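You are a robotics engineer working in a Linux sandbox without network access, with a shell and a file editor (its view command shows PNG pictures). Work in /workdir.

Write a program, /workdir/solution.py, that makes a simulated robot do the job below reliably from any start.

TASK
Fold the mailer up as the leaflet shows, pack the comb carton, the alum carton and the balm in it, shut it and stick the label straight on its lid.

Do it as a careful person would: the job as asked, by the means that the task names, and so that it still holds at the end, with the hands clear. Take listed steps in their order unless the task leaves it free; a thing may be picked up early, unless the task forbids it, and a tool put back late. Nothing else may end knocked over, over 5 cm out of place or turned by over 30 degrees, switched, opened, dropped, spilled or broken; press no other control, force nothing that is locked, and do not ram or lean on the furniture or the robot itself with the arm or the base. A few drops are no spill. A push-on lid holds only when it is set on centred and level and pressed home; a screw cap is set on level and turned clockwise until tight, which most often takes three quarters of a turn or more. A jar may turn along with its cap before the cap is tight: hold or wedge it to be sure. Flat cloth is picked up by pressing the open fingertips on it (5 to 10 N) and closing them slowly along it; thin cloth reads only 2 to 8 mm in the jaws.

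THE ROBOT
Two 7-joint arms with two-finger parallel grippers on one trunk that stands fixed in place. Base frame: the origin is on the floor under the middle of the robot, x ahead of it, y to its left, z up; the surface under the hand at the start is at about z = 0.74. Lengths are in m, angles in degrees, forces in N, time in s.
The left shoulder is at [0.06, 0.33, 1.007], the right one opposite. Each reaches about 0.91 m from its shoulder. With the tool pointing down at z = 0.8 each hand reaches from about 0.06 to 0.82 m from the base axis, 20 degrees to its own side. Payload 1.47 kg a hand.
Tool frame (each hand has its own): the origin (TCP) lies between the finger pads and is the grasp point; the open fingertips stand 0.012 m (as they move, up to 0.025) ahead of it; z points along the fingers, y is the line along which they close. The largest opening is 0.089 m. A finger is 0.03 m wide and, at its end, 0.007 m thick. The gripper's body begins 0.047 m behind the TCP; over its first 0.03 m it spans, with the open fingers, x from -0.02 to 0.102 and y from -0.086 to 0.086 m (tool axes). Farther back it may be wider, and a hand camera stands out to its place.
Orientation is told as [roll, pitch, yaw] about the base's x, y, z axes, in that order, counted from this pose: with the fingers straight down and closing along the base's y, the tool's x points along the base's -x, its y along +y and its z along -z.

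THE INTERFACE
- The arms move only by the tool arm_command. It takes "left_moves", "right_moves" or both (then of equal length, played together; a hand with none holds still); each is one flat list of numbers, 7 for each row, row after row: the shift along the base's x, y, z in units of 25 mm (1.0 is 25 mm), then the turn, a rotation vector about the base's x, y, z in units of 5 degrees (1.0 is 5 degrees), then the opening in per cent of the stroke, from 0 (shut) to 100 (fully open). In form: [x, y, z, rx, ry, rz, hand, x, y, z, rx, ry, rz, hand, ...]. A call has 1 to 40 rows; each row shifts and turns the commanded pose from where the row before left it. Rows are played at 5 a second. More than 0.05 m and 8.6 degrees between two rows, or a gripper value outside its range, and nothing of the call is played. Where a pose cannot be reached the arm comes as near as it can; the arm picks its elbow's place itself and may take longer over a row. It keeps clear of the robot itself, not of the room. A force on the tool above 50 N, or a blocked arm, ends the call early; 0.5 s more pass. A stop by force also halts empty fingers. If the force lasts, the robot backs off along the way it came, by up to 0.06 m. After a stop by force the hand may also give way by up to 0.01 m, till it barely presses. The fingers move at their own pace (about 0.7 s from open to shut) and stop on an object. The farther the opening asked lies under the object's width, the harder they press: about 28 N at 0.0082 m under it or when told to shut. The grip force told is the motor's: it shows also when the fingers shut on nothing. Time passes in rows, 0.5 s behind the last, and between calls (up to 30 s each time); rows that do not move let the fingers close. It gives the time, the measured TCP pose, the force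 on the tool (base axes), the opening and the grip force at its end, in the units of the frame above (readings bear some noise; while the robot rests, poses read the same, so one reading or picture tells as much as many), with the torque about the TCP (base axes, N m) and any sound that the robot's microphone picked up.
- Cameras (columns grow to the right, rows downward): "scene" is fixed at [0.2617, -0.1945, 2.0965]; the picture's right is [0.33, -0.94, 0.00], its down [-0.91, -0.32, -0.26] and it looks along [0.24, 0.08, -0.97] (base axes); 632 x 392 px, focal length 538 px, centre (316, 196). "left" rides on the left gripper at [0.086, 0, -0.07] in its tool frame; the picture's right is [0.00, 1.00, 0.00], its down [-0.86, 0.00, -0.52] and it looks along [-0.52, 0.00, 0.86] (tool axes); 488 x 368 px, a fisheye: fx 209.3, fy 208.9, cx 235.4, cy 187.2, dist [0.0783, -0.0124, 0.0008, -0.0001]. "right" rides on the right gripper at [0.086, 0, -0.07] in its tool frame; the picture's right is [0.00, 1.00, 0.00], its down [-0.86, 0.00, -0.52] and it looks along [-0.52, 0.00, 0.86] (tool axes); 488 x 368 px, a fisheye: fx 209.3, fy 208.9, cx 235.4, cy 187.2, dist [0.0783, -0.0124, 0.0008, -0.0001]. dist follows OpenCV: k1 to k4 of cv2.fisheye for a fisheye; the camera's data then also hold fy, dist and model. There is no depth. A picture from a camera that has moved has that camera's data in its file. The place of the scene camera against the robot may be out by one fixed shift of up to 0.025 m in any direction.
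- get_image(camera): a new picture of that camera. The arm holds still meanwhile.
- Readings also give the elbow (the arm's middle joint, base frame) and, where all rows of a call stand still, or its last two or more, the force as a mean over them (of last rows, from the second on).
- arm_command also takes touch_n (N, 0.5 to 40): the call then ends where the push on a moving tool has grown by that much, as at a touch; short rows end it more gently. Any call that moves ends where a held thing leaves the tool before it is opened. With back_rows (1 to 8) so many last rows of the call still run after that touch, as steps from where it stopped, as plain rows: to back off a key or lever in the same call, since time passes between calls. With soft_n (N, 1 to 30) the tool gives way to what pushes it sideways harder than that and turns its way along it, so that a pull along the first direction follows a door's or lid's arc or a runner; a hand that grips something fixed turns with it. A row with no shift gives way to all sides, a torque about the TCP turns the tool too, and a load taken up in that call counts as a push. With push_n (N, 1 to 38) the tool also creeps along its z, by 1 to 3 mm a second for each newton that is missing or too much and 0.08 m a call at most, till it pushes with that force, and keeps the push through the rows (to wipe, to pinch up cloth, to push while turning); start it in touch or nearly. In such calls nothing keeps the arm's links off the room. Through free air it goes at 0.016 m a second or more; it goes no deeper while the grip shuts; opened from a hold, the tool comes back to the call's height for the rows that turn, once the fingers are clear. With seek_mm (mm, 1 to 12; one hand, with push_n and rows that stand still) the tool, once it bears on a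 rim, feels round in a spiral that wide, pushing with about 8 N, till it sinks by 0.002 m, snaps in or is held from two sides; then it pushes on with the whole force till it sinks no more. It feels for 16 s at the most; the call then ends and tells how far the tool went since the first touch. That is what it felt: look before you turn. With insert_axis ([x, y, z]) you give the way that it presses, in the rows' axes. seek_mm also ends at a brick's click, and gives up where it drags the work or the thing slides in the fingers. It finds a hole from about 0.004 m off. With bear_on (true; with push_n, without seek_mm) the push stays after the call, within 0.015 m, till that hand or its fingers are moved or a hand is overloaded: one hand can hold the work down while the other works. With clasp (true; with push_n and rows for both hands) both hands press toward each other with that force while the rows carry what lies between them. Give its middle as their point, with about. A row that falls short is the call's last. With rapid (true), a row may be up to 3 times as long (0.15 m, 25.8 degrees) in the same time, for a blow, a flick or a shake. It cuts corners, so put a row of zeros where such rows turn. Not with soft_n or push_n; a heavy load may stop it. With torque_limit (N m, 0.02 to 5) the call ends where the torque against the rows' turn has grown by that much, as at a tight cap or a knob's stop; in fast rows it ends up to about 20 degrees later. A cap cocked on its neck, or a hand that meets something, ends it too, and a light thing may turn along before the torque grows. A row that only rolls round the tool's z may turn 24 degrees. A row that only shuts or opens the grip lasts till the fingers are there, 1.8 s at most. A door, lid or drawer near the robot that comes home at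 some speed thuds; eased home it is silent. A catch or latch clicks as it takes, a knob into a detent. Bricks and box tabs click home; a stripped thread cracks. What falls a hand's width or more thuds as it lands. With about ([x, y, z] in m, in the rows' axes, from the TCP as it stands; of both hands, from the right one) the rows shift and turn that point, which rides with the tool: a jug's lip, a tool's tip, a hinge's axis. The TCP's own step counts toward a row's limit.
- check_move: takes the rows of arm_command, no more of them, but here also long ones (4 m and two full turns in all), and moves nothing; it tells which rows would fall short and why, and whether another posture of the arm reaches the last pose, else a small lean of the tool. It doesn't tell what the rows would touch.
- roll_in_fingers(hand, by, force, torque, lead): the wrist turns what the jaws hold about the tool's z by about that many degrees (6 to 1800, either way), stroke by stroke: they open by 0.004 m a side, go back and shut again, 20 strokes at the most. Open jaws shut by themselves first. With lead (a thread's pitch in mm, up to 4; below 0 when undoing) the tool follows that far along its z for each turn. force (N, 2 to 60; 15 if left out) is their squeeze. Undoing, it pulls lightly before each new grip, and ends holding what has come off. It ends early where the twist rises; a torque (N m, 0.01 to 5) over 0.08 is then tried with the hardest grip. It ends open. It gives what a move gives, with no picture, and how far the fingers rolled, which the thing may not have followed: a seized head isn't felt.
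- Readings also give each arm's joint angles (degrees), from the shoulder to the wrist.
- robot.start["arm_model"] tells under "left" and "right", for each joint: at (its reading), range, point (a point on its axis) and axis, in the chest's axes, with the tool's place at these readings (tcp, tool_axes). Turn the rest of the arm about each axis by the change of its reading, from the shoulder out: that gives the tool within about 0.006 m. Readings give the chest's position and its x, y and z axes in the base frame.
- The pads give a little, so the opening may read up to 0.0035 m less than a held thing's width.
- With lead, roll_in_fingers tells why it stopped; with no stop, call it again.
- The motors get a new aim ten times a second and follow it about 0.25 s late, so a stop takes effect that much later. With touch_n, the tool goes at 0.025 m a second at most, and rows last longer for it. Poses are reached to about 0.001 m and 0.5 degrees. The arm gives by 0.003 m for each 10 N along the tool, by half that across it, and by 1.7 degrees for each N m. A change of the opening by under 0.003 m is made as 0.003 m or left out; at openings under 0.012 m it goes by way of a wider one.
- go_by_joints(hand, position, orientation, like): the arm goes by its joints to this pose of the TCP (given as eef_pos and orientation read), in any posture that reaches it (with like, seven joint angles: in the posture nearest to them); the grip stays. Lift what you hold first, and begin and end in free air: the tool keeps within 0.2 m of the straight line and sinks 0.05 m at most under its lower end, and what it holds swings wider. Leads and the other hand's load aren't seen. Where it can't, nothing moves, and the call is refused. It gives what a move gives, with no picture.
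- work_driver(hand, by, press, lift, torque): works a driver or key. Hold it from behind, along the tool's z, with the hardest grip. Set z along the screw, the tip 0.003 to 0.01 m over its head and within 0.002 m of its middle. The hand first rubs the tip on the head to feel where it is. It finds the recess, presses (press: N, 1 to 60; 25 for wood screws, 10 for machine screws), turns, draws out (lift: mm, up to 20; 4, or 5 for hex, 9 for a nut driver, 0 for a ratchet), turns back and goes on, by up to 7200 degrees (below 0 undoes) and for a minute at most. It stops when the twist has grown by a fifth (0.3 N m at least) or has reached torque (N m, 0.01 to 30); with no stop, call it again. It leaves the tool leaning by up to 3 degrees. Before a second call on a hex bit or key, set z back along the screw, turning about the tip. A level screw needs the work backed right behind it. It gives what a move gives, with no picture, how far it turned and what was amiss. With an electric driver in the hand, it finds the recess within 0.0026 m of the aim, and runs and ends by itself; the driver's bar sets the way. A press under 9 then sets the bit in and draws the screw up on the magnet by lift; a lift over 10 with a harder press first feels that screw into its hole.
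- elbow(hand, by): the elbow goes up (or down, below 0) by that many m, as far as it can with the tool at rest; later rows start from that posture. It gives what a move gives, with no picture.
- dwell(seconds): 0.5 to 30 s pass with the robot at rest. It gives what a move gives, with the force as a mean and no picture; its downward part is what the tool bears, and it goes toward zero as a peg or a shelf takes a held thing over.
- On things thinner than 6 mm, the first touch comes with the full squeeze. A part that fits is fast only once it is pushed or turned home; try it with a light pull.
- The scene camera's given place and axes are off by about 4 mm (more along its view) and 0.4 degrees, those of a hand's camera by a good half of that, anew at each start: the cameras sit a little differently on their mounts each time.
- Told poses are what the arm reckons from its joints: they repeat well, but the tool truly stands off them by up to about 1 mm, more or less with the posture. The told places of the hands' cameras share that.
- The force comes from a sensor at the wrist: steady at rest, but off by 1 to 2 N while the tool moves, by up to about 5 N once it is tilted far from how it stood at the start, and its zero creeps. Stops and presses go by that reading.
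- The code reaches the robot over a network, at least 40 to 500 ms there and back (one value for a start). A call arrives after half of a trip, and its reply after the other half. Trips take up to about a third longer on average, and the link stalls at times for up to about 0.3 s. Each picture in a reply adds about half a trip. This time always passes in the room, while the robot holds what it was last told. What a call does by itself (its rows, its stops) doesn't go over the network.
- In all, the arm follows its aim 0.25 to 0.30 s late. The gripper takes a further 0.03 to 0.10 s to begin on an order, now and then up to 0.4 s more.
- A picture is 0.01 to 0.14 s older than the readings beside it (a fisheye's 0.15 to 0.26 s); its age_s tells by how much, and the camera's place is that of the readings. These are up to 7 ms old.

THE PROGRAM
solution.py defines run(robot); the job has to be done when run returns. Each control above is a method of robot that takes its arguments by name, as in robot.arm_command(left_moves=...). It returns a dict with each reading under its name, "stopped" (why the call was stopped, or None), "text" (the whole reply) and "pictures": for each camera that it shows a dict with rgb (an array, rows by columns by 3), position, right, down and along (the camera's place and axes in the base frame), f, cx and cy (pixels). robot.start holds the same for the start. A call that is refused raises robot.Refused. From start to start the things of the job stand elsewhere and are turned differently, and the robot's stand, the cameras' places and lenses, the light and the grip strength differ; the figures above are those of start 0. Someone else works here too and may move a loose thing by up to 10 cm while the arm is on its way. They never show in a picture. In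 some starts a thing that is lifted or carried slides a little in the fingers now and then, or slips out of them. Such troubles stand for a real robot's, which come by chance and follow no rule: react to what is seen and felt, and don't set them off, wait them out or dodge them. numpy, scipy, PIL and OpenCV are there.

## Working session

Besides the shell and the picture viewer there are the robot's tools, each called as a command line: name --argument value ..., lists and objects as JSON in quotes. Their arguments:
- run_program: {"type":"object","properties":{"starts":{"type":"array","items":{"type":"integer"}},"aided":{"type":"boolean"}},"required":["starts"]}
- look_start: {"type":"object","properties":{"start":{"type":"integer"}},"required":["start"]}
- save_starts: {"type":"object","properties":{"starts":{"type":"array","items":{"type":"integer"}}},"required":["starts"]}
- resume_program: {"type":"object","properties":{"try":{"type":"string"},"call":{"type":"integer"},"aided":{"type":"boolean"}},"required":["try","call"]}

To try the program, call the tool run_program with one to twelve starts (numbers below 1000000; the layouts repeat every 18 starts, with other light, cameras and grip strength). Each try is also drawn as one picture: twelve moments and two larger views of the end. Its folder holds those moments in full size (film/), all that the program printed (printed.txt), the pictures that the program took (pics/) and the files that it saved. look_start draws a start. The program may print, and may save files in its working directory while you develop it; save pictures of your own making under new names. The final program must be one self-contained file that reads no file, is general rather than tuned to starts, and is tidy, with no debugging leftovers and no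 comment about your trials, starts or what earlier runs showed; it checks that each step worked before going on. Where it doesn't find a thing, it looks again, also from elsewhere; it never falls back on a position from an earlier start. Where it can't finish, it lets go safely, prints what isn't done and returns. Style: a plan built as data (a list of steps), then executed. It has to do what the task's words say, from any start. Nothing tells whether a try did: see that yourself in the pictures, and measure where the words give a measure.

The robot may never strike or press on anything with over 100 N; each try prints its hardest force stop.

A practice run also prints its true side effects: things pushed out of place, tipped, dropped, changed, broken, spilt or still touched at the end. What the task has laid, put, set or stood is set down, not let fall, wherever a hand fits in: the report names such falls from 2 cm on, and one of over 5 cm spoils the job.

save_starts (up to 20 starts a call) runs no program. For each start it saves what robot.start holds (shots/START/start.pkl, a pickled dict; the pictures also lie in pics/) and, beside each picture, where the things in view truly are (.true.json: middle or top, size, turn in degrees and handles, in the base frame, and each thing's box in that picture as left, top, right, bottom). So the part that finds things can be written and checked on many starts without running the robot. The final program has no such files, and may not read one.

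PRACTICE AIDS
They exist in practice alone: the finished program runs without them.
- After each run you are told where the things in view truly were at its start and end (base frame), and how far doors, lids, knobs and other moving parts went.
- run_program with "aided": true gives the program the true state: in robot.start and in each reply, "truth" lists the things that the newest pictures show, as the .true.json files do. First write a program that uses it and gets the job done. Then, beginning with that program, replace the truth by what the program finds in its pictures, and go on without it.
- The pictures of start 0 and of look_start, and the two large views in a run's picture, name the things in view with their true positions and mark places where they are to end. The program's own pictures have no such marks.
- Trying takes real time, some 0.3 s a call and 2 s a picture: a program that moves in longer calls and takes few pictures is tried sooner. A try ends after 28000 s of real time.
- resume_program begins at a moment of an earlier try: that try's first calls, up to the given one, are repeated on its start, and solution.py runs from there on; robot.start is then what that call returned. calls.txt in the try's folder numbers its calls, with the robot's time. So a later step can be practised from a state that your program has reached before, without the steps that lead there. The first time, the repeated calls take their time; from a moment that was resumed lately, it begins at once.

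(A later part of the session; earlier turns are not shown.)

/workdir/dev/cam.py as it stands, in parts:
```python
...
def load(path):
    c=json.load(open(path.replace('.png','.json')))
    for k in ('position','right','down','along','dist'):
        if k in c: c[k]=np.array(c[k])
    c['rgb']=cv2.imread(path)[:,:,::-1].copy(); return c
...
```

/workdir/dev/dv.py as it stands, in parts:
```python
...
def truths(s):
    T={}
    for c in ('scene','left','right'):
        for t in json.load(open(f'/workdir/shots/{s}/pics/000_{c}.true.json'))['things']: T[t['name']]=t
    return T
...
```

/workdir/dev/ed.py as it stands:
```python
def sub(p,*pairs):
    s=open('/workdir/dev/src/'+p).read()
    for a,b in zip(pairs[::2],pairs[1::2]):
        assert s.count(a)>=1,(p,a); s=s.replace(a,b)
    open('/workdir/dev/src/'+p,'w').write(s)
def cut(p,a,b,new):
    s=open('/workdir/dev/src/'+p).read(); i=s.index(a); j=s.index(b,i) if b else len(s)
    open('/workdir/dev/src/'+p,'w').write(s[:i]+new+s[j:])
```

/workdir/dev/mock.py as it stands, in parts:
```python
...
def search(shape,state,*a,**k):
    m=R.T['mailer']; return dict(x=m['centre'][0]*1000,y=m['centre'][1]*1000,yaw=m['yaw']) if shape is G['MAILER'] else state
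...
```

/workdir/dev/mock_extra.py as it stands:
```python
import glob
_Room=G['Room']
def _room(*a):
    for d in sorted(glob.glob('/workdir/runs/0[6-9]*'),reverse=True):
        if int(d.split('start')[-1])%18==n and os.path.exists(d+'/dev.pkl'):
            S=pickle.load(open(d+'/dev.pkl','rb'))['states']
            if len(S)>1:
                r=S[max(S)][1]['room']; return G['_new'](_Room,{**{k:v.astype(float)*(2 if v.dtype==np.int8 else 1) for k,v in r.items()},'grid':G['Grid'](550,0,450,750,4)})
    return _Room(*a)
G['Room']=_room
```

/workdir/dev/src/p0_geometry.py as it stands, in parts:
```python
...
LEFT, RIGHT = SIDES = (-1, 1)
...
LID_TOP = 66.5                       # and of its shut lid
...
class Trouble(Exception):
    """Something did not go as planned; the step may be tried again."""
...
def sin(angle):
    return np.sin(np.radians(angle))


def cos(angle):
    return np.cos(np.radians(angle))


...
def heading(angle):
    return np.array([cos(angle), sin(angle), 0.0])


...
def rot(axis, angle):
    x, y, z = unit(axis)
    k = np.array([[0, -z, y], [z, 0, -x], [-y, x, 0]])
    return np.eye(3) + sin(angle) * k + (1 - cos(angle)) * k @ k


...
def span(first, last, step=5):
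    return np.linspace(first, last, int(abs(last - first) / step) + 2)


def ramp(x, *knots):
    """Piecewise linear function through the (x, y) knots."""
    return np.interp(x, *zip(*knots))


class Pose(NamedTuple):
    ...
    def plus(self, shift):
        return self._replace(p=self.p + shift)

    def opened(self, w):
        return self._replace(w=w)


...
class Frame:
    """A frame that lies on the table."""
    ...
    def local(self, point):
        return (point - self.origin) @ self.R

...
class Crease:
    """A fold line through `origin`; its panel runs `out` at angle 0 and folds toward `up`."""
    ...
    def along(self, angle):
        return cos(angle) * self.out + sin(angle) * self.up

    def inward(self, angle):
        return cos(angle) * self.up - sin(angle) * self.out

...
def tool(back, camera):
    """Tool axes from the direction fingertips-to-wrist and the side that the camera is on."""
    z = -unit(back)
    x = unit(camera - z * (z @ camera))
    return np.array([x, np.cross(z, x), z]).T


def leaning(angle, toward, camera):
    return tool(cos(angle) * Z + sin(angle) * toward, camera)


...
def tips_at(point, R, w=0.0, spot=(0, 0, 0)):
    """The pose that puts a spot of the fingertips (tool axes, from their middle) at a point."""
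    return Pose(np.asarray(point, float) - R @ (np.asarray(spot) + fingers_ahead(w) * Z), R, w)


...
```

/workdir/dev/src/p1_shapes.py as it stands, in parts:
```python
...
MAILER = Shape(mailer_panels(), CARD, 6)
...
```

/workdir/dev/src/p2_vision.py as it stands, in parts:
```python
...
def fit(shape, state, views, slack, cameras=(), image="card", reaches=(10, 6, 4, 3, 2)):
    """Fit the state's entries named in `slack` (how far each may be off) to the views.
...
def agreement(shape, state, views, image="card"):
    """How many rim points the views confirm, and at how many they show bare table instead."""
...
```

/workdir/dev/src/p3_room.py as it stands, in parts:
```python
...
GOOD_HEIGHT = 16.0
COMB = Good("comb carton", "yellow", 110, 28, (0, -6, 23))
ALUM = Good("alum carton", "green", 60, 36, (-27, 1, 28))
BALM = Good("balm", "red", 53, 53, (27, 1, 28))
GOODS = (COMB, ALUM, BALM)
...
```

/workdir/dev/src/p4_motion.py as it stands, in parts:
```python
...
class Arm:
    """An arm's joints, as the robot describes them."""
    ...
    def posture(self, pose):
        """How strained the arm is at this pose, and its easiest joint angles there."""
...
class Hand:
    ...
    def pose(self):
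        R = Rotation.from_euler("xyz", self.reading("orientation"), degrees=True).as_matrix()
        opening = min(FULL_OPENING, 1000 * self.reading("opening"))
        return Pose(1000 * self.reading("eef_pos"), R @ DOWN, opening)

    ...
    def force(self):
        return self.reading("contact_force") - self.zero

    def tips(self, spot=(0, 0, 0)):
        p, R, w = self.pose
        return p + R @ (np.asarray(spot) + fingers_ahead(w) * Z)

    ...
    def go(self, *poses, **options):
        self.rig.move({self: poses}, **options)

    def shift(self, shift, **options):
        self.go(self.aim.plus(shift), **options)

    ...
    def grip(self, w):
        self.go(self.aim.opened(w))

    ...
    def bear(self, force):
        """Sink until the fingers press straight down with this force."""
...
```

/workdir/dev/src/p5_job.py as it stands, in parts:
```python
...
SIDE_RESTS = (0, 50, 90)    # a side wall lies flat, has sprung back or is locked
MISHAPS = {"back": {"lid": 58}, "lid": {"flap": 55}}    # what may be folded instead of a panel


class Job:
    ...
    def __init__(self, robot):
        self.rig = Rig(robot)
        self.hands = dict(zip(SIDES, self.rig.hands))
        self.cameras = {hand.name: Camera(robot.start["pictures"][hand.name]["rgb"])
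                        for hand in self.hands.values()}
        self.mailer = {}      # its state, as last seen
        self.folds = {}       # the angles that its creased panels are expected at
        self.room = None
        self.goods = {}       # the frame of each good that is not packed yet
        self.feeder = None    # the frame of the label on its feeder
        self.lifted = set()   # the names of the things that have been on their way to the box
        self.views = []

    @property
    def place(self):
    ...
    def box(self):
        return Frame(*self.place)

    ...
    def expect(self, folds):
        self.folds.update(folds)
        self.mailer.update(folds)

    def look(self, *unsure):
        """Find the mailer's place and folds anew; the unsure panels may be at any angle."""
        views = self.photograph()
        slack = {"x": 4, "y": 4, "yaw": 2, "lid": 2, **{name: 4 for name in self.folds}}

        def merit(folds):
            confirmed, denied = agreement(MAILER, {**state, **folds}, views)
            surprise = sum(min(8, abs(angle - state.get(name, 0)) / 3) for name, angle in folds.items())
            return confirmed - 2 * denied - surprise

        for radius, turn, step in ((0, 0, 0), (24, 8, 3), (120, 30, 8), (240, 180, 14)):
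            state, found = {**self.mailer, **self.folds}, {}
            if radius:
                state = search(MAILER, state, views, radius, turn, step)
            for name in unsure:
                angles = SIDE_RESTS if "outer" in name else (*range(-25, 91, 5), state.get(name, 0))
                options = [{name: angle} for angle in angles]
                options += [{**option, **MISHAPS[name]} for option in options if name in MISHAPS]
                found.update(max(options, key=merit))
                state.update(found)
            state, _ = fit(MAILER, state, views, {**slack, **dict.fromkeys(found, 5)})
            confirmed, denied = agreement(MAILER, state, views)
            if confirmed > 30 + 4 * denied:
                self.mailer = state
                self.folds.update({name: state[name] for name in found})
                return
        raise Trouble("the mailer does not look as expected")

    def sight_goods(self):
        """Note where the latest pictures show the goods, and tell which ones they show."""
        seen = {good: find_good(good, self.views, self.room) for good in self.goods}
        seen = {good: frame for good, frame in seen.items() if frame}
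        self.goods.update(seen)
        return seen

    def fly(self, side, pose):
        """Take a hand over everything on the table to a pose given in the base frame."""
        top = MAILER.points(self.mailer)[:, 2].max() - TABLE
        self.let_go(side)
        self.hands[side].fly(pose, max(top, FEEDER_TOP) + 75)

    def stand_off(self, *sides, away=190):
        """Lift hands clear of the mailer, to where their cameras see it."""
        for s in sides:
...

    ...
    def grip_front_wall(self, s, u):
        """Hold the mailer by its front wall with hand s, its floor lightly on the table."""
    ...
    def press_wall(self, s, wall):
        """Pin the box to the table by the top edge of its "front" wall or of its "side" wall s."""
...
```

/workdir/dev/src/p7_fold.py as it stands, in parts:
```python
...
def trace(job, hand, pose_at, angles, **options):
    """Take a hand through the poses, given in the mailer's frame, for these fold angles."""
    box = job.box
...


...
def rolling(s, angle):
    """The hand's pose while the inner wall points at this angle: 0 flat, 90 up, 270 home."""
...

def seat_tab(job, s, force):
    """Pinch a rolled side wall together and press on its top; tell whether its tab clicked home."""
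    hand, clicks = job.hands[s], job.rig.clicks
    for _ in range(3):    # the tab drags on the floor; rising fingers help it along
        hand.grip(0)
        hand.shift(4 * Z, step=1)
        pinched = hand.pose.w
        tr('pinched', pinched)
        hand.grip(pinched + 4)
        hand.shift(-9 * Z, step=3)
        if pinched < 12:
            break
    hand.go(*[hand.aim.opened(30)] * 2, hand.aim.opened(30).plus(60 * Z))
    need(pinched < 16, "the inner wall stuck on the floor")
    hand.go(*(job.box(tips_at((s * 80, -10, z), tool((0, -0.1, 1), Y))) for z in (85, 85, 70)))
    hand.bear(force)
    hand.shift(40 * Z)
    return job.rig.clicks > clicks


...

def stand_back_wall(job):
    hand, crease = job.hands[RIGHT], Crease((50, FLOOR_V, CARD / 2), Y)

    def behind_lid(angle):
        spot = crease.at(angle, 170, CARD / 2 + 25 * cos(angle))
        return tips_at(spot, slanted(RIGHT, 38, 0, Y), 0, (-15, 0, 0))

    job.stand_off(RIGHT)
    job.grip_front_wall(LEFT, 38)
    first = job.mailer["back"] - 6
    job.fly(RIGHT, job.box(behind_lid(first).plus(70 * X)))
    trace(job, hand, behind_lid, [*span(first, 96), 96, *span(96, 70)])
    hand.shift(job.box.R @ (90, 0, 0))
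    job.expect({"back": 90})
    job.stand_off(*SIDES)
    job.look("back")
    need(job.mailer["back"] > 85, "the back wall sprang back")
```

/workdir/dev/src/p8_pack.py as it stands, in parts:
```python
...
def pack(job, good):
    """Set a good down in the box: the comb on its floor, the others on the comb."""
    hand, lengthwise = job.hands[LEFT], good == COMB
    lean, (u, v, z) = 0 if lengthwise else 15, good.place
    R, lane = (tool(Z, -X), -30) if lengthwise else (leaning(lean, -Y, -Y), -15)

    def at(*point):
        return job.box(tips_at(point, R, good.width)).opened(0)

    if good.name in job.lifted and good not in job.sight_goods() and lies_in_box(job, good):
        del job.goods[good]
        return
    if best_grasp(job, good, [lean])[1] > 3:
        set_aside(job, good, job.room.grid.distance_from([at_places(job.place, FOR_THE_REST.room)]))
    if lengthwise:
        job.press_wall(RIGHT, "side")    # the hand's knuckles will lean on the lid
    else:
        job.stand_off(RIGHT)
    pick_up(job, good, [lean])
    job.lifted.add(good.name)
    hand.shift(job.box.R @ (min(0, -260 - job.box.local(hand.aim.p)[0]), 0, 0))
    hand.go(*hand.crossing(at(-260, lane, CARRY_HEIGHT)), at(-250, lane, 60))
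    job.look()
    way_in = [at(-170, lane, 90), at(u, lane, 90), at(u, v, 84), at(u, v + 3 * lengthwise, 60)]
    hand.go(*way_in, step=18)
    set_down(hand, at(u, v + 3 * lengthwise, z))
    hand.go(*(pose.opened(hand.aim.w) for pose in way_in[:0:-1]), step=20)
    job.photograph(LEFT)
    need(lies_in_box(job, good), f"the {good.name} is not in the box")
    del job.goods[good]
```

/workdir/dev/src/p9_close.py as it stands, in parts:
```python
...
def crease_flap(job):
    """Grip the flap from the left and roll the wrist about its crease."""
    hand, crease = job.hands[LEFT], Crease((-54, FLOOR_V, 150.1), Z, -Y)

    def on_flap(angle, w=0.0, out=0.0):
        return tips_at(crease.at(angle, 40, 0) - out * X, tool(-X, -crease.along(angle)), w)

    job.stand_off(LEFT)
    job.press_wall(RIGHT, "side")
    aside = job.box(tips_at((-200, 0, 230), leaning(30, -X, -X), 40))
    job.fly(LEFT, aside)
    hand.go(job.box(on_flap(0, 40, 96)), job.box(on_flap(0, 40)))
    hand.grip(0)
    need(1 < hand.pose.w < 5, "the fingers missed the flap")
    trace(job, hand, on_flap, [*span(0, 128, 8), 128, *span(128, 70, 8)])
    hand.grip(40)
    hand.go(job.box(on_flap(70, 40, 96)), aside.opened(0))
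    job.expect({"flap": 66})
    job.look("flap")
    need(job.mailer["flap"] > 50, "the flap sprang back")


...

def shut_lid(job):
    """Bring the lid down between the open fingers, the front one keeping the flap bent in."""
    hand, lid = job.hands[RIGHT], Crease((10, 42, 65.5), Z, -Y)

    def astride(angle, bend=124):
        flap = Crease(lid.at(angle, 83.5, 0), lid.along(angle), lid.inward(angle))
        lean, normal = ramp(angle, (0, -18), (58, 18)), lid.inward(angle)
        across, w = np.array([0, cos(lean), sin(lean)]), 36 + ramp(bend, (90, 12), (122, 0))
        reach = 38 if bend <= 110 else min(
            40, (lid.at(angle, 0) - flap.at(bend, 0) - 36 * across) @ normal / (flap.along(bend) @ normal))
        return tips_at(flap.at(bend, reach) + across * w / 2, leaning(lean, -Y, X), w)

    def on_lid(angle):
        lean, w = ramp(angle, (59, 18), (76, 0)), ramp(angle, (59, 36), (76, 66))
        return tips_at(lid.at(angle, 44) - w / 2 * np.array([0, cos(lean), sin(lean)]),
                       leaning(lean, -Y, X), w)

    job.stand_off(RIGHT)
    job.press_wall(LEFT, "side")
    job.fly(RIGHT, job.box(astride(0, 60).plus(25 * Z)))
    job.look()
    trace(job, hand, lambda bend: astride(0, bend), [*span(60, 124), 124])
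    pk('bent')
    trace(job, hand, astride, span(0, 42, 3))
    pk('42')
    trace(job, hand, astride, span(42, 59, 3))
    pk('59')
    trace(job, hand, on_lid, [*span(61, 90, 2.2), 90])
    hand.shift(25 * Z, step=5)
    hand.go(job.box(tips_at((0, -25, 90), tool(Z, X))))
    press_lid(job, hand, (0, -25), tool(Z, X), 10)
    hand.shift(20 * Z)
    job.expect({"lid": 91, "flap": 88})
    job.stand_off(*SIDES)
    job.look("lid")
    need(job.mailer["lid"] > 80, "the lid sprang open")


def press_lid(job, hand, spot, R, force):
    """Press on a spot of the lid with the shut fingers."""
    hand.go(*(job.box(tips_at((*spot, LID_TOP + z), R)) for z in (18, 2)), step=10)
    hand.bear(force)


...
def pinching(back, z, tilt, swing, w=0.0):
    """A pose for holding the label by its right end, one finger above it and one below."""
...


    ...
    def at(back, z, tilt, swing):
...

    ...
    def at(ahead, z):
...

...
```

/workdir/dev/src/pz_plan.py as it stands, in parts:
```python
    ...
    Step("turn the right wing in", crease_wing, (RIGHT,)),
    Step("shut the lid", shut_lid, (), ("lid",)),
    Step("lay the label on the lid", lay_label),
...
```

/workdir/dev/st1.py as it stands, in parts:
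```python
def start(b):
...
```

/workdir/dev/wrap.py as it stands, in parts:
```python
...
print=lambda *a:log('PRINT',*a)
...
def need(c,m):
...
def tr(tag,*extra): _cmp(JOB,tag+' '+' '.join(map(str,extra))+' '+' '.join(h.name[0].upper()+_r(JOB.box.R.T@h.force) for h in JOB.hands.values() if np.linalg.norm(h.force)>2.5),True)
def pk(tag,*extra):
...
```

```bash
cd /workdir/dev; cat > s/t.py <<'E'
from dv import *
for s in (0,3,4,6,16):
    T=truths(s); print(s,{k:{a:b for a,b in v.items() if a in('centre','size','yaw')} for k,v in T.items() if 'label' in k})
E
./py s/t.py | cut -c1-400; grep -c "heard click" ../runs/063*/log.txt | tr '\n' ' '; grep -h "heard" ../runs/063*/log.txt | awk '{print $2}' | sort | uniq -c; cat geo.py; cat mock.py
```

```text
0 {'label': {'centre': [0.636, -0.384, 0.815], 'size': [0.076, 0.044, 0.0], 'yaw': -57.0}, 'label feeder': {'centre': [0.687, -0.351, 0.777], 'size': [0.12, 0.118, 0.075], 'yaw': -57.0}}
3 {'label': {'centre': [0.348, -0.236, 0.815], 'size': [0.076, 0.044, 0.0], 'yaw': -127.0}, 'label feeder': {'centre': [0.397, -0.273, 0.777], 'size': [0.12, 0.118, 0.075], 'yaw': -127.0}}
4 {'label': {'centre': [0.482, -0.306, 0.815], 'size': [0.076, 0.044, 0.0], 'yaw': -127.0}, 'label feeder': {'centre': [0.531, -0.342, 0.777], 'size': [0.12, 0.118, 0.075], 'yaw': -127.0}}
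6 {'label': {'centre': [0.284, -0.361, 0.815], 'size': [0.076, 0.044, 0.0], 'yaw': -81.0}}
16 {'label': {'centre': [0.324, -0.238, 0.815], 'size': [0.076, 0.044, 0.0], 'yaw': -73.0}, 'label feeder': {'centre': [0.382, -0.221, 0.777], 'size': [0.12, 0.118, 0.075], 'yaw': -73.0}}
../runs/063_start18/log.txt:2 ../runs/063_start19/log.txt:2 ../runs/063_start21/log.txt:2 ../runs/063_start22/log.txt:2 ../runs/063_start23/log.txt:2 ../runs/063_start25/log.txt:2 ../runs/063_start26/log.txt:1 ../runs/063_start28/log.txt:2 ../runs/063_start29/log.txt:2 ../runs/063_start30/log.txt:1 ../runs/063_start31/log.txt:2 ../runs/063_start34/log.txt:2      22 click
"""offline geometry: gripper, mailer, arm"""
import numpy as np, cv2, pickle
from scipy.spatial import cKDTree, ConvexHull
from scipy.spatial.transform import Rotation as Rot
def unit(v): v=np.array(v,float); return v/np.linalg.norm(v)
def rot(ax,deg): return Rot.from_rotvec(unit(ax)*np.radians(deg)).as_matrix()
def tipz_mm(w):
    c=(w/2+26-35)/55; return 59.1+55*np.sqrt(1-c*c)+61-150
def box(x,y,z): return np.array([[a,b,c] for a in x for b in y for c in z],float)
def prism(yz,hx): return np.array([[s*hx,y,z] for y,z in yz for s in (-1,1)],float)
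def cyl(r,z0,z1): return np.array([[r*np.cos(a),r*np.sin(a),z] for a in np.arange(12)*np.pi/6 for z in (z0,z1)])
def gripper(w):
    h=w/2; zt=tipz_mm(w); q=np.arccos((h-9)/55)-np.arctan2(42.039,35.465)
    e=np.array([35,-91])+54*np.array([np.cos(q+0.436),np.sin(q+0.436)])
    P={}
    for s,n in ((1,'+'),(-1,'-')):
        m=np.array([1,s,1])
        P['tip'+n]=box((-15,15),(h,h+7),(zt-11,zt))*m
        P['pad'+n]=box((-15,15),(h,h+13),(zt-42,zt-11))*m
        P['link'+n]=prism([(h+1,zt-42),(h+13,zt-42),(h+31,zt-58),(e[0]+2,e[1]+2),(e[0],e[1]-8),(35,-91),(14,-76)],12)*m
    P['body']=np.vstack([box((-21,21),(-51,51),(-47,)),box((-28,28),(-52,52),(-85,)),box((-36,36),(-44,44),(-148,))])
    P['cam']=box((-15,15),(-15,15),(-26,0))@rot([0,1,0],-31).T+[86,0,-70]
    P['stalk']=np.vstack([box((33,35),(-6,6),(-128,-116)),box((88,90),(-6,6),(-92,-80))])
    P['bbox']=box((-57,-30),(-13,13),(-120,-80))
    P['flange']=cyl(40,-150,-290)
    return P
def surf(V,step=4):
    H=ConvexHull(V,qhull_options='QJ'); out=[]
    for a,b,c in V[H.simplices]:
        n=int(max(np.linalg.norm(b-a),np.linalg.norm(c-a),np.linalg.norm(c-b))/step)+1
        i,j=np.meshgrid(np.arange(n+1),np.arange(n+1)); k=i+j<=n
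        out.append(a+np.outer(i[k]/n,b-a)+np.outer(j[k]/n,c-a))
    P=np.vstack(out); _,ix=np.unique(np.round(P/step*1.5),axis=0,return_index=True)
    return np.vstack([V,P[ix]])
_C={}
def cloud(w):
    w=int(round(w))
    if w not in _C:
        G=gripper(w); S=[surf(v,3 if k[:3] in('tip','pad') else 6) for k,v in G.items()]
        _C[w]=(np.vstack(S),np.concatenate([[k]*len(s) for k,s in zip(G,S)]))
    return _C[w]
def mir(p): return [(-u,v) for u,v in p]
EAR=[(80,47),(116,47),(118.5,50),(118.5,92),(95,107),(80,107)]
WING=[(72.2,112),(90,115),(103,122),(116,133),(128,148),(128,167),(72.2,187)]
PANELS={'floor':(None,None,None,[(-83.2,-43.5),(83.2,-43.5),(83.2,43.5),(-83.2,43.5)]),
 'fw':('floor',(0,-43.5),(-1,0),[(-80,-43.5),(80,-43.5),(80,-110),(-80,-110)]),
 'bw':('floor',(0,43.5),(1,0),[(-80,43.5),(80,43.5),(80,108.6),(-80,108.6)]),
 'l':('bw',(0,108.6),(1,0),[(-73,108.6),(73,108.6),(73,193),(-73,193)]),
 'tf':('l',(0,192.1),(1,0),[(-68,192.1),(68,192.1),(68,236),(62,248),(50,253),(-50,253),(-62,248),(-68,236)])}
for s,n in ((1,'r'),(-1,'l')):
    f=lambda p,t=1:[(s*u,t*v) for u,v in p]
    PANELS[n+'fe']=('fw',(s*80,0),(0,-s),f(EAR,-1)); PANELS[n+'be']=('bw',(s*80,0),(0,-s),f(EAR))
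    PANELS[n+'lw']=('l',(s*72.2,0),(0,-s),f(WING))
    PANELS[n+'ow']=('floor',(s*83.2,0),(0,-s),f([(83.2,-45),(148.2,-45),(148.2,45),(83.2,45)]))
    PANELS[n+'wt']=(n+'ow',(s*148.2,0),(0,-s),f([(148.2,-41.5),(155.2,-41.5),(155.2,41.5),(148.2,41.5)]))
    PANELS[n+'iw']=(n+'wt',(s*155.2,0),(0,-s),f([(155.2,-41.5),(218.5,-38.3),(218.5,38.3),(155.2,41.5)]))
def frames(A):
    F={}
    for n,(par,o,ax,poly) in PANELS.items():
        if par is None: F[n]=(np.eye(3),np.zeros(3)); continue
        R=rot([*ax,0],A.get(n,0)); o=np.array([*o,1.5]); Rp,tp=F[par]
        F[n]=(Rp@R,Rp@(o-R@o)+tp)
    return F
def slabs(A):
    return {n:np.array([[u,v,z] for u,v in PANELS[n][3] for z in (0,3)])@R.T+t for n,(R,t) in frames(A).items()}
_EQ={n:ConvexHull(np.array(p[3],float)).equations for n,p in PANELS.items()}
def clear(A,hand):
    """hand=(tcp mm, R, opening mm) in mailer frame -> {panel:(dist,part)}"""
    p,R,w=hand; C,names=cloud(w); W=C@R.T+p; out={}
    i=W[:,2].argmin(); out['table']=(round(W[i,2],1),str(names[i]))
    for n,(Rn,t) in frames(A).items():
        L=(W-t)@Rn; d2=(L[:,:2]@_EQ[n][:,:2].T+_EQ[n][:,2]).max(1); dz=np.abs(L[:,2]-1.5)-1.5
        d=np.where((d2>0)|(dz>0),np.hypot(np.maximum(d2,0),np.maximum(dz,0)),np.maximum(d2,dz)); i=d.argmin()
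        out[n]=(round(d[i],1),str(names[i]))
    return out
def hand_gap(a,b):
    (Ca,na),(Cb,nb)=cloud(a[2]),cloud(b[2]); d,j=cKDTree(Ca@a[1].T+a[0]).query(Cb@b[1].T+b[0]); i=d.argmin()
    return round(d[i],1),str(na[j[i]]),str(nb[i])
def render(A,hands,view=(-60,30),size=420,span=440,centre=(0,20,70)):
    az,el=np.radians(view); f=-np.array([np.cos(el)*np.cos(az),np.cos(el)*np.sin(az),np.sin(el)]); r=unit(np.cross(f,[0,0,1])); d=np.cross(f,r)
    im=np.full((size,size,3),235,np.uint8); zb=np.full((size,size),1e9); S=[(V,(110,160,200)) for V in slabs(A).values()]
    for k,(p,R,w) in enumerate(hands):
        for n,V in gripper(w).items():
            S.append((V@R.T+p,((90,90,90) if n not in('body','flange') else ((230,190,170),(170,230,190))[k])))
    yy,xx=np.mgrid[:size,:size]
    for V,col in S:
        Hh=ConvexHull(V,qhull_options='QJ'); Q=(V-centre)@np.array([r,d,f]).T; Q[:,:2]=Q[:,:2]*size/span+size/2
        for s,e in zip(Hh.simplices,Hh.equations):
            if e[:3]@f>-0.02: continue
            T=Q[s]; x0,y0=np.clip(np.floor(T[:,:2].min(0)).astype(int),0,size); x1,y1=np.clip(np.ceil(T[:,:2].max(0)).astype(int)+1,0,size)
            Mx=np.c_[T[:,:2],np.ones(3)]
            if abs(np.linalg.det(Mx))<1e-3 or x1<=x0 or y1<=y0: continue
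            B=np.stack([xx[y0:y1,x0:x1],yy[y0:y1,x0:x1],np.ones((y1-y0,x1-x0))],-1)@np.linalg.inv(Mx)
            z=B@T[:,2]; m=(B.min(-1)>-1e-6)&(z<zb[y0:y1,x0:x1]); zb[y0:y1,x0:x1][m]=z[m]
            im[y0:y1,x0:x1][m]=np.array(col)*(0.7+0.3*(e[:3]@unit([0.3,-0.5,0.8])))
    ed=(np.abs(cv2.Laplacian(np.minimum(zb,2000),cv2.CV_64F))>4); im[ed]=im[ed]//2
    return im
class Arm:
    def __init__(s,h):
        m=pickle.load(open('/workdir/shots/0/start.pkl','rb'))['arm_model'][h]
        s.at=np.array(m['at']); s.lim=np.array(m['range']); s.pt=np.array(m['point'])+[0,0,1.007]; s.ax=np.array([unit(a) for a in m['axis']])
        s.tcp=np.array(m['tcp'])+[0,0,1.007]; s.R=np.array(m['tool_axes']).T; s.K=[np.cross(np.eye(3),a) for a in s.ax]
    def fk(s,q):
        R=np.eye(3); t=np.zeros(3); P=[]; Ax=[]
        for i in range(7):
            P.append(R@s.pt[i]+t); Ax.append(R@s.ax[i]); a=np.radians(q[i]-s.at[i]); K=s.K[i]; Ri=np.eye(3)+np.sin(a)*K+(1-np.cos(a))*K@K
            t=R@(s.pt[i]-Ri@s.pt[i])+t; R=R@Ri
        return R@s.tcp+t,R@s.R,np.array(P),np.array(Ax)
    def ik(s,p,R,q,it=60):
        q=np.array(q,float); mid=s.lim.mean(1); half=(s.lim[:,1]-s.lim[:,0])/2
        for k in range(it):
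            pc,Rc,P,Ax=s.fk(q); e=np.r_[p-pc,0.2*Rot.from_matrix(R@Rc.T).as_rotvec()]
            if np.linalg.norm(e)<2e-4 and k>3: break
            J=np.vstack([np.cross(Ax,pc-P).T,0.2*Ax.T]); Jp=J.T@np.linalg.inv(J@J.T+2e-4*np.eye(6))
            dq=Jp@e-(np.eye(7)-Jp@J)@(((q-mid)/half)**5)*(0.1 if k<it-15 else 0)
            dq*=min(1,0.25/np.abs(dq).max()); q=np.clip(q+np.degrees(dq),s.lim[:,0]+2,s.lim[:,1]-2)
        return q,np.linalg.norm(e)
"""kinematic dry run of solution.py: mock.py starts.. ; reports reach, joint limits and nearness to feeder/leaflet/other arm"""
import sys,os,pickle,json,numpy as np,runpy,traceback,collections
sys.path.insert(0,'/workdir/dev'); import geo
from scipy.spatial.transform import Rotation as Rot
import warnings,tempfile; warnings.simplefilter('ignore'); os.chdir(tempfile.mkdtemp()); G={}; exec(compile(open('/workdir/solution.py').read(),'solution.py','exec'),G)
D=np.diag([-1.,1,-1]); ARM={h:geo.Arm(h) for h in('left','right')}
class Mock:
    class Refused(Exception): pass
    def __init__(s,n):
        s.start=pickle.load(open(f'/workdir/shots/{n}/start.pkl','rb')); s.T={}; s.W=collections.OrderedDict(); s.calls=0; s.t=0; s.pics=0
        for c in ('scene','left','right'):
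            for t in json.load(open(f'/workdir/shots/{n}/pics/000_{c}.true.json'))['things']: s.T[t['name']]=t
        s.p={h:np.array(s.start[h+'_eef_pos']) for h in ARM}; s.R={h:Rot.from_euler('xyz',s.start[h+'_orientation'],degrees=True).as_matrix()@D for h in ARM}
        s.q={h:np.array(s.start[h+'_joint angles']) for h in ARM}; s.w={h:88.8 for h in ARM}; s.F={h:np.zeros(3) for h in ARM}
    def warn(s,k,v):
        f=[x.name for x in traceback.extract_stack() if x.filename=='solution.py' and x.name not in('g','go','move','call','run','carry_out','shift','<lambda>','_look2')]; k='/'.join(f[-3:])+' '+k; s.W[k]=max(s.W.get(k,-1e9),round(v))
    def caps(s,h):
        p,R,P,Ax=ARM[h].fk(s.q[h]); top=p-R[:,2]*0.247; k=P[4]+Ax[4]*np.dot(P[3]-P[4],Ax[4])*0.55
        return np.vstack([np.c_[np.linspace(a,b,6),[r]*6] for a,b,r in [(P[1],P[3],.065),(P[3],k,.06),(k,P[4],.05),(P[4],top,.058),(top,p-R[:,2]*0.15,.045)]])
    def check(s,h):
        q,e=ARM[h].ik(s.p[h],s.R[h],s.q[h],20); s.q[h]=q
        if e>1.5e-3: q,e=ARM[h].ik(s.p[h],s.R[h],q,60); s.q[h]=q
        if e>2e-3: s.warn(h[0]+' IK j'+str(np.minimum(q-ARM[h].lim[:,0],ARM[h].lim[:,1]-q).argmin()+1),e*1000)
        C=geo.cloud(s.w[h])[0][::5]@s.R[h].T+s.p[h]*1000
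        t=s.T['label']; L=G['Frame'](t['centre'][0]*1000,t['centre'][1]*1000,t['yaw']).local(C); d=np.max([abs(L[:,0])-60,abs(L[:,1]-61)-59,L[:,2]-75],0).min()
        if d<5: s.warn(h[0]+' feeder',5-d)
        job=G.get('JOB')
        if job and job.room is not None:
            for z0 in (0,50,100,150):
                k=(C[:,2]-740>=z0)&(C[:,2]-740<z0+50)&(C[:,0]>600)&(C[:,1]>-200)
                if k.any() and job.room.grid.at(job.room.clear,C[k]-np.outer(C[k,2]-740,[.55,0,0])).min()<5: s.warn(h[0]+' leaflet',z0)
        if C[:,2].min()<737: s.warn(h[0]+' table',740-C[:,2].min())
        a,c=s.caps('left'),s.caps('right'); d=1000*(np.linalg.norm(a[:,None,:3]-c[None,:,:3],axis=2)-a[:,None,3]-c[None,:,3]).min()
        if d<5: s.warn('arms',5-d)
        if job and job.mailer.get('back',0)>20 and any(f.name in('fly',) for f in traceback.extract_stack()):
            M=G['MAILER']; C=geo.cloud(s.w[h])[0][::3]@s.R[h].T+s.p[h]*1000
            for (n,R,t,f) in zip(M.panels,*M.placed(job.mailer),M.faces):
                d=(((C-t)@R)@f[:,:3].T-f[:,3]).max(1).min()
                if d<3: s.warn(f'{h[0]} hits {n}',3-d)
    def reply(s,**k):
        s.calls+=1; r=dict(stopped=None,text='',time=s.t,**k); job=G.get('JOB')
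        for h in ARM:
            w=s.w[h]; fr=[f for f in traceback.extract_stack()]; names=[f.name for f in fr]
            fs=[f for f,_ in traceback.walk_stack(sys._getframe()) if f.f_code.co_name in('pick_up','pack','set_aside')]
            if fs and h=='left' and w==0 and (job.hands[-1].carries or 'grip' in names and 'pick_up' in names): w=fs[0].f_locals['good'].width-1
            elif w==0 and ('grip_front_wall' in names or 'crease_flap' in names): w=2.5
            elif w==0 and ('roll_side' in names or 'crease_wing' in names): w=9.5
            r.update({h+'_eef_pos':s.p[h].tolist(),h+'_orientation':Rot.from_matrix(s.R[h]@D).as_euler('xyz',degrees=True).tolist(),h+'_opening':w/1000,h+'_contact_force':s.F[h].tolist(),h+'_joint angles':s.q[h].tolist(),h+'_elbow':ARM[h].fk(s.q[h])[2][3].tolist(),h+'_gripper_force':0})
        return r
    def arm_command(s,left_moves=None,right_moves=None,push_n=None,insert_axis=None,**k):
        rows={h:np.reshape(m,(-1,7)) for h,m in(('left',left_moves),('right',right_moves)) if m}
        for i in range(len(next(iter(rows.values())))):
            s.t+=.2
            for h,m in rows.items():
                r=m[i]; assert np.linalg.norm(r[:3])<=2.001 and np.linalg.norm(r[3:6])<=1.72 and 0<=r[6]<=100,r
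                s.p[h]=s.p[h]+r[:3]*.025; s.R[h]=Rot.from_rotvec(r[3:6]*5,degrees=True).as_matrix()@s.R[h]; s.w[h]=r[6]*.888; s.F[h]=-np.array(insert_axis)*push_n if push_n else np.zeros(3)
                if np.abs(r[:6]).max()>1e-6: s.check(h)
        return s.reply()
    def go_by_joints(s,hand,position,orientation,like):
        s.p[hand]=np.array(position); s.R[hand]=Rot.from_euler('xyz',orientation,degrees=True).as_matrix()@D; s.q[hand]=ARM[hand].ik(s.p[hand],s.R[hand],like)[0]; return s.reply()
    def elbow(s,hand,by):
        d=s.p[hand]-s.R[hand][:,2]*.247-[.06,.33 if hand=='left' else -.33,0]; q=s.q[hand].copy(); q[6]+=0; q[0]=np.degrees(np.arctan2(d[1],d[0])); q[2]=0
        q,e=ARM[hand].ik(s.p[hand],s.R[hand],q)
        if e<1e-3: s.q[hand]=q
        return s.reply()
    def dwell(s,**k): return s.reply()
    def get_image(s,camera): s.pics+=1; return s.reply(pictures=s.start['pictures'])
F=lambda t:G['Frame'](t['centre'][0]*1000,t['centre'][1]*1000,t['yaw'])
def look(job,*unsure,**k):
    for n in unsure: job.folds.setdefault(n,{'back':24,'front':17}.get(n,0))
    R.pics+=2; job.mailer.update(job.folds); job.views=job.views or []
G['Job'].look=look
def find_good(g,*a,**k): return G['JOB'].goods.get(g) or F(R.T[g.name])
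G['find_good']=find_good; G['find_feeder']=lambda *a:F(R.T['label']); G['find_label']=lambda v,near,*a,**k:near; G['agreement']=lambda *a:(300,0)
G['Hand'].bear=lambda s,f:None; G['lies_in_box']=lambda *a:True; G['pk']=G['tr']=lambda *a:0
def search(shape,state,*a,**k):
    m=R.T['mailer']; return dict(x=m['centre'][0]*1000,y=m['centre'][1]*1000,yaw=m['yaw']) if shape is G['MAILER'] else state
G['search']=search; G['fit']=lambda shape,state,views,slack,*a,**k:(dict(state),{n:.1 for n in slack}); G['_cmp']=lambda *a,**k:0
if os.path.exists('/workdir/dev/mock_extra.py'): exec(open('/workdir/dev/mock_extra.py').read())
for n in map(int,sys.argv[1:]):
    R=Mock(n); G['_LOG'].seek(0); G['_LOG'].truncate(); G['run'](R)
    L=[l.strip() for l in open('log.txt') if not l.startswith(('==','     '))and not l.strip().startswith(('found','drag'))]
    print(f'#{n} calls {R.calls} pics {R.pics} rows {R.t*5:.0f}',' ; '.join(L).replace('mounts [0.0,0.0,0.0,0.0,0.0,0.0] [0.0,0.0,0.0,0.0,0.0,0.0] ','')[-700:]); 
    if R.W: print('     ',', '.join(f'{k}={v}' for k,v in R.W.items()))
```

```bash
cd /workdir/dev; cat > s/t.py <<'E'
from dv import *
S=pickle.load(open('/workdir/shots/3/start.pkl','rb')); A=Arm(S['arm_model']['right'],S['chest position'])
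print(np.round(A.limits.T).tolist()); print([ (np.round(p).tolist(),np.round(a,2).tolist()) for p,a in A.joints],A.at)
F=Frame(348,-236,-127)
for cam in (1,-1):
  for tilt,swing in ((60,0),(40,0),(20,0),(8,0),(2,0),(20,-10),(8,-10),(2,-10),(20,15),(20,30),(20,60),(30,90)):
    o=[]
    for back,z in ((0,77),(35,83),(40,130)):
        p=pinching(back,z,tilt,swing,22); p=F(p._replace(R=p.R@rot(Z,90-90*cam))); c,q=A.posture(p); o.append(f"{c:5.1f} {np.round(q).astype(int).tolist()}")
    print(cam,tilt,swing,*o)
E
./py s/t.py | cut -c1-600
```

```text
[[-175.0, 175.0], [-116.0, 118.0], [-175.0, 175.0], [-3.0, 181.0], [-175.0, 175.0], [-95.0, 178.0], [-175.0, 175.0]]
[([60.0, -330.0, 1007.0], [0.0, 0.0, 1.0]), ([60.0, -330.0, 1007.0], [-0.4, 0.91, 0.0]), ([80.0, -321.0, 1299.0], [0.07, 0.03, 1.0]), ([122.0, -290.0, 1295.0], [-0.6, 0.8, 0.02]), ([401.0, -82.0, 1242.0], [0.74, 0.56, -0.37]), ([401.0, -82.0, 1242.0], [-0.6, 0.8, -0.0]), ([461.0, -37.0, 1145.0], [0.0, -0.0, -1.0])] [  23.81    4.3    12.77  107.25   -1.03   68.56 -143.1 ]
1 60 0  26.2 [-67, -86, 66, 171, 90, 104, 160]  30.8 [-87, -106, 63, 171, 87, 131, 148]  12.6 [-89, -106, 48, 171, 75, 132, 148]
1 40 0   4.5 [-117, 29, 61, 171, -119, -24, -81]  41.2 [-113, -89, 75, 171, 90, 141, 116]  25.7 [-122, -106, 58, 171, 77, 160, 113]
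1 20 0  25.1 [45, 31, -81, 171, 90, 103, 94]  16.8 [44, 71, -84, 171, 90, 142, 88]  13.3 [-135, -96, 83, 171, 78, 168, 84]
1 8 0   1.6 [-40, 15, -9, 171, 79, 83, 84]   0.9 [-63, 12, 2, 171, 66, 80, 87]   5.5 [37, 72, -85, 170, 79, 153, 78]
1 2 0   0.9 [-54, 24, 2, 167, 75, 84, 79]   0.9 [-65, 22, 2, 166, 64, 84, 82]   2.2 [-47, 7, -19, 171, 61, 91, 91]
1 20 -10   2.0 [-45, -2, 6, 171, 74, 73, 101]   5.5 [47, 51, -88, 167, 81, 122, 90]   1.8 [-78, -19, 26, 171, 62, 90, 110]
1 8 -10   0.9 [-48, 16, 2, 165, 71, 81, 89]   0.8 [-56, 15, 1, 163, 62, 82, 92]   0.9 [-58, 1, 0, 167, 58, 89, 101]
1 2 -10   0.9 [-49, 25, 1, 161, 69, 85, 85]   0.8 [-58, 24, 1, 159, 60, 86, 88]   0.9 [-59, 10, 0, 164, 58, 91, 96]
1 20 15  29.5 [-43, 60, -10, 171, -85, -85, -140]  55.8 [30, 86, -70, 171, 89, 160, 72]  52.5 [-149, -95, 90, 171, 61, 168, 61]
1 20 30  13.2 [-156, 76, 25, 171, 165, -5, -50]  79.0 [10, 97, -44, 171, 76, 168, 30]  81.6 [8, 104, -57, 171, 39, 168, 4]
1 20 60  48.8 [31, 17, 47, 171, -89, 88, 91]  42.8 [2, 75, 76, 171, -90, 148, 99]  55.5 [165, -55, -73, 171, -75, 129, 79]
1 30 90   0.8 [69, -10, -3, 168, -67, 67, 68]   0.8 [78, -9, -2, 166, -58, 71, 68]   0.7 [79, -21, -1, 166, -53, 79, 59]
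-1 60 0  26.2 [-67, -86, 66, 171, 90, 103, -20]  30.8 [-87, -106, 63, 171, 87, 131, -32]  12.6 [-89, -106, 48, 171, 75, 132, -32]
-1 40 0  45.0 [-86, -47, 66, 171, 90, 93, -53]  41.2 [-113, -87, 75, 171, 90, 139, -64]  25.7 [-122, -106, 58, 171, 77, 160, -67]
-1 20 0  25.1 [45, 32, -81, 171, 90, 104, -86]  16.9 [44, 71, -84, 171, 90, 142, -92]  13.3 [-135, -96, 83, 171, 78, 168, -96]
-1 8 0   1.6 [-40, 15, -9, 171, 79, 83, -96]   0.9 [-63, 12, 2, 171, 66, 80, -92]   5.5 [36, 61, -87, 171, 78, 143, -99]
-1 2 0   1.0 [-54, 24, 2, 167, 75, 84, -101]   0.9 [-65, 22, 2, 166, 64, 84, -98]   2.2 [-47, 7, -19, 171, 61, 91, -89]
-1 20 -10   2.0 [-45, -2, 6, 171, 74, 73, -79]   0.8 [-52, -3, 2, 170, 64, 75, -78]   1.8 [-78, -19, 26, 171, 62, 90, -70]
-1 8 -10   0.9 [-48, 16, 2, 165, 71, 81, -91]   0.8 [-57, 15, 2, 163, 62, 82, -88]   0.8 [-58, 1, 0, 167, 58, 89, -79]
-1 2 -10   0.9 [-50, 25, 1, 161, 69, 85, -95]   0.8 [-58, 24, 1, 160, 60, 86, -92]   0.8 [-59, 10, 0, 164, 58, 91, -84]
-1 20 15  60.8 [-29, 18, -17, 171, 90, 83, -96]  56.0 [29, 81, -70, 171, 90, 155, -106]  52.6 [-150, -95, 90, 171, 61, 168, -119]
-1 20 30  40.0 [-152, 81, 53, 171, 131, -8, -165]  79.0 [10, 97, -44, 171, 76, 168, -150]  82.1 [10, 101, -61, 171, 45, 168, -165]
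-1 20 60  48.9 [27, 19, 51, 171, -89, 90, -89]  42.8 [2, 76, 76, 171, -90, 149, -81]  39.1 [0, 95, 94, 171, -67, 168, -71]
-1 30 90   0.9 [69, -10, -3, 168, -67, 67, -112]   0.9 [78, -9, -2, 166, -58, 71, -112]   0.9 [80, -21, -1, 166, -53, 79, -121]
```

```bash
cd /workdir/dev; cat > s/e.py <<'E'
from ed import *
# look
sub('p5_job.py','''MISHAPS = {"back": {"lid": 58}, "lid": {"flap": 55}}    # what may be folded instead of a panel
''','')
cut('p5_job.py','        def merit(folds):','    def sight_goods','''        def merit(state):
            confirmed, denied = agreement(MAILER, state, views)
            surprises = [abs(state.get(name, 0) - expected.get(name, 0)) for name in unsure]
            return confirmed - 2 * denied - np.minimum(surprises, 24).sum() / 3

        for radius, turn, step in ((0, 0, 0), (24, 8, 3), (120, 30, 8), (240, 180, 14)):
            expected = {**self.mailer, **self.folds}
            guesses = [search(MAILER, expected, views, radius, turn, step) if radius else expected]
            for name in unsure:
                angles = SIDE_RESTS if "outer" in name else range(-25, 91, 5)
                guesses.append(max(({**guesses[-1], name: angle} for angle in angles), key=merit))
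            state = max((fit(MAILER, guess, views, slack)[0] for guess in guesses), key=merit)
            confirmed, denied = agreement(MAILER, state, views)
            if confirmed > 30 + 4 * denied:
                self.mailer = state
                self.folds.update({name: state[name] for name in unsure})
                return
        raise Trouble("the mailer does not look as expected")

''')
sub('p5_job.py','''slack = {"x": 4, "y": 4, "yaw": 2, "lid": 2, **{name: 4 for name in self.folds}}''','''slack = {"x": 4, "y": 4, "yaw": 2, "lid": 2, **dict.fromkeys([*self.folds, *unsure], 4)}''',
'''        self.views = []

    @property''','''        self.clicks = {}      # how many had been heard when the work on each side began
        self.views = []

    @property''')
# sides
cut('p7_fold.py','def seat_tab','def stand_back_wall','''def seat_tab(job, s):
    """Pinch a rolled side wall together and push it down, until its tab clicks into the floor."""
    hand = job.hands[s]
    for _ in range(4):    # the tab drags on the floor; rising fingers help it along
        hand.grip(0)
        hand.shift(4 * Z, step=1)
        pinched = hand.pose.w
        tr('pinched', pinched)
        if pinched < 12:
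            break
        hand.grip(pinched + 4)
        hand.shift(-9 * Z, step=3)
    for _ in range(9 if 8 < pinched < 12 else 0):
        if job.rig.clicks == job.clicks[s] and hand.force[2] < 32:
            hand.shift(-3 * Z, step=1.5)
    tr('pushed')
    hand.go(*[hand.pose.opened(30)] * 2, hand.pose.opened(30).plus(60 * Z))
    need(8 < pinched < 12, "the side wall did not roll together")
    hand.go(*(job.box(tips_at((s * 80, -10, z), tool((0, -0.1, 1), Y))) for z in (85, 85, 70)))
    hand.bear(12)
    hand.shift(40 * Z)


def roll_side(job, s):
    """Raise a side wall over the ears, roll its inner half down and lock its tab."""
    hand = job.hands[s]
    if job.rig.clicks == job.clicks.setdefault(s, job.rig.clicks):
        job.stand_off(s)
        job.grip_front_wall(-s, 38 if job.mailer.get(("outer", -s), 0) > 45 else 52)
        (catch_side if job.mailer.get(("outer", s), 0) > 28 else raise_side)(job, s)
        job.expect({("top", s): 55, ("inner", s): 50})
        for a, b, step in ((185, 245, 8), (245, 268, 3)):
            trace(job, hand, lambda angle: rolling(s, angle), [*span(a, b, step), b])
        seat_tab(job, s)
    need(job.rig.clicks > job.clicks[s], "the tab did not click home")
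    job.expect({("outer", s): 89.5, ("top", s): 86, ("inner", s): 94, ("front ear", s): 89,
                ("back ear", s): 89, "front": 90})
    job.stand_off(s)
    job.look()


''')
# packing
sub('p3_room.py','(0, -6, 23)','(0, -13, 23)','(-27, 1, 28)','(-27, -2, 28)','(27, 1, 28)','(27, -2, 28)')
sub('p8_pack.py','(tool(Z, -X), -30)','(tool(Z, heading(177)), -30)',
'''at(u, v, 84), at(u, v + 3 * lengthwise, 60)]''','''at(u, v + 4, 84), at(u, v + 4, 52)]''','at(u, v + 3 * lengthwise, z)','at(u, v, z)',
"# the hand's knuckles will lean on the lid","# the knuckles will lean on the lid and turn the box a little")
# flap
sub('p9_close.py','''    job.stand_off(LEFT)
    job.press_wall(RIGHT, "side")
    aside''','''    first = max(0, job.mailer.get("flap", 0))
    if first > 50:
        return
    job.stand_off(LEFT)
    job.press_wall(RIGHT, "side")
    aside''','job.box(on_flap(0, 40, 96)), job.box(on_flap(0, 40))','job.box(on_flap(first, 40, 96)), job.box(on_flap(first, 40))','[*span(0, 128, 8), 128','[*span(first, 128, 8), 128')
cut('p9_close.py','def shut_lid','def press_lid','''def shut_lid(job):
    """Bring the lid down between the open fingers, the front one keeping the flap bent in."""
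    s = LEFT if job.mailer["y"] > 0 else RIGHT
    hand, lid = job.hands[s], Crease((s * 10, 42, 65.5), Z, -Y)

    def astride(angle, bend=124):
        flap = Crease(lid.at(angle, 83.5, 0), lid.along(angle), lid.inward(angle))
        lean, normal = ramp(angle, (0, -18), (58, 18)), lid.inward(angle)
        across, w = np.array([0, cos(lean), sin(lean)]), 36 + ramp(bend, (90, 12), (122, 0))
        reach = 38 if bend <= 110 else min(
            40, (lid.at(angle, 0) - flap.at(bend, 0) - 36 * across) @ normal / (flap.along(bend) @ normal))
        return tips_at(flap.at(bend, reach) + across * w / 2, leaning(lean, -Y, s * X), w)

    def on_lid(angle):
        lean, w = ramp(angle, (59, 18), (76, 0)), ramp(angle, (59, 36), (76, 66))
        return tips_at(lid.at(angle, 44) - w / 2 * np.array([0, cos(lean), sin(lean)]),
                       leaning(lean, -Y, s * X), w)

    job.stand_off(s)
    job.press_wall(-s, "side")
    if job.mailer["lid"] < 60:
        job.fly(s, job.box(astride(0, 60).plus(25 * Z)))
        job.look()
        trace(job, hand, lambda bend: astride(0, bend), [*span(60, 124), 124])
        trace(job, hand, astride, span(0, 59, 3))
        pk('59')
        trace(job, hand, on_lid, [*span(61, 90, 2.2), 90])
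        pk('90')
        hand.shift(25 * Z, step=5)
        hand.go(job.box(tips_at((0, -25, 90), tool(Z, s * X))))
    else:
        job.fly(s, job.box(tips_at((0, -25, 130), tool(Z, s * X))))
    press_lid(job, hand, (0, -25), tool(Z, s * X), 10)
    gap = job.box.local(hand.tips())[2] - LID_TOP
    tr('gap', round(gap, 1))
    hand.shift(20 * Z)
    job.expect({"lid": 91, "flap": 88})
    job.stand_off(*SIDES)
    job.look("lid")
    need(gap < 5 and job.mailer["lid"] > 80, "the lid is not quite shut")


''')
sub('pz_plan.py','shut_lid, (), ("lid",)','shut_lid, (), ("lid", "flap")')
E
PYTHONPATH=. python s/e.py; ls s; cat s/relook.py 2>/dev/null | head -50
```

```text
e.py
e1.py
t.py
t2.py
```

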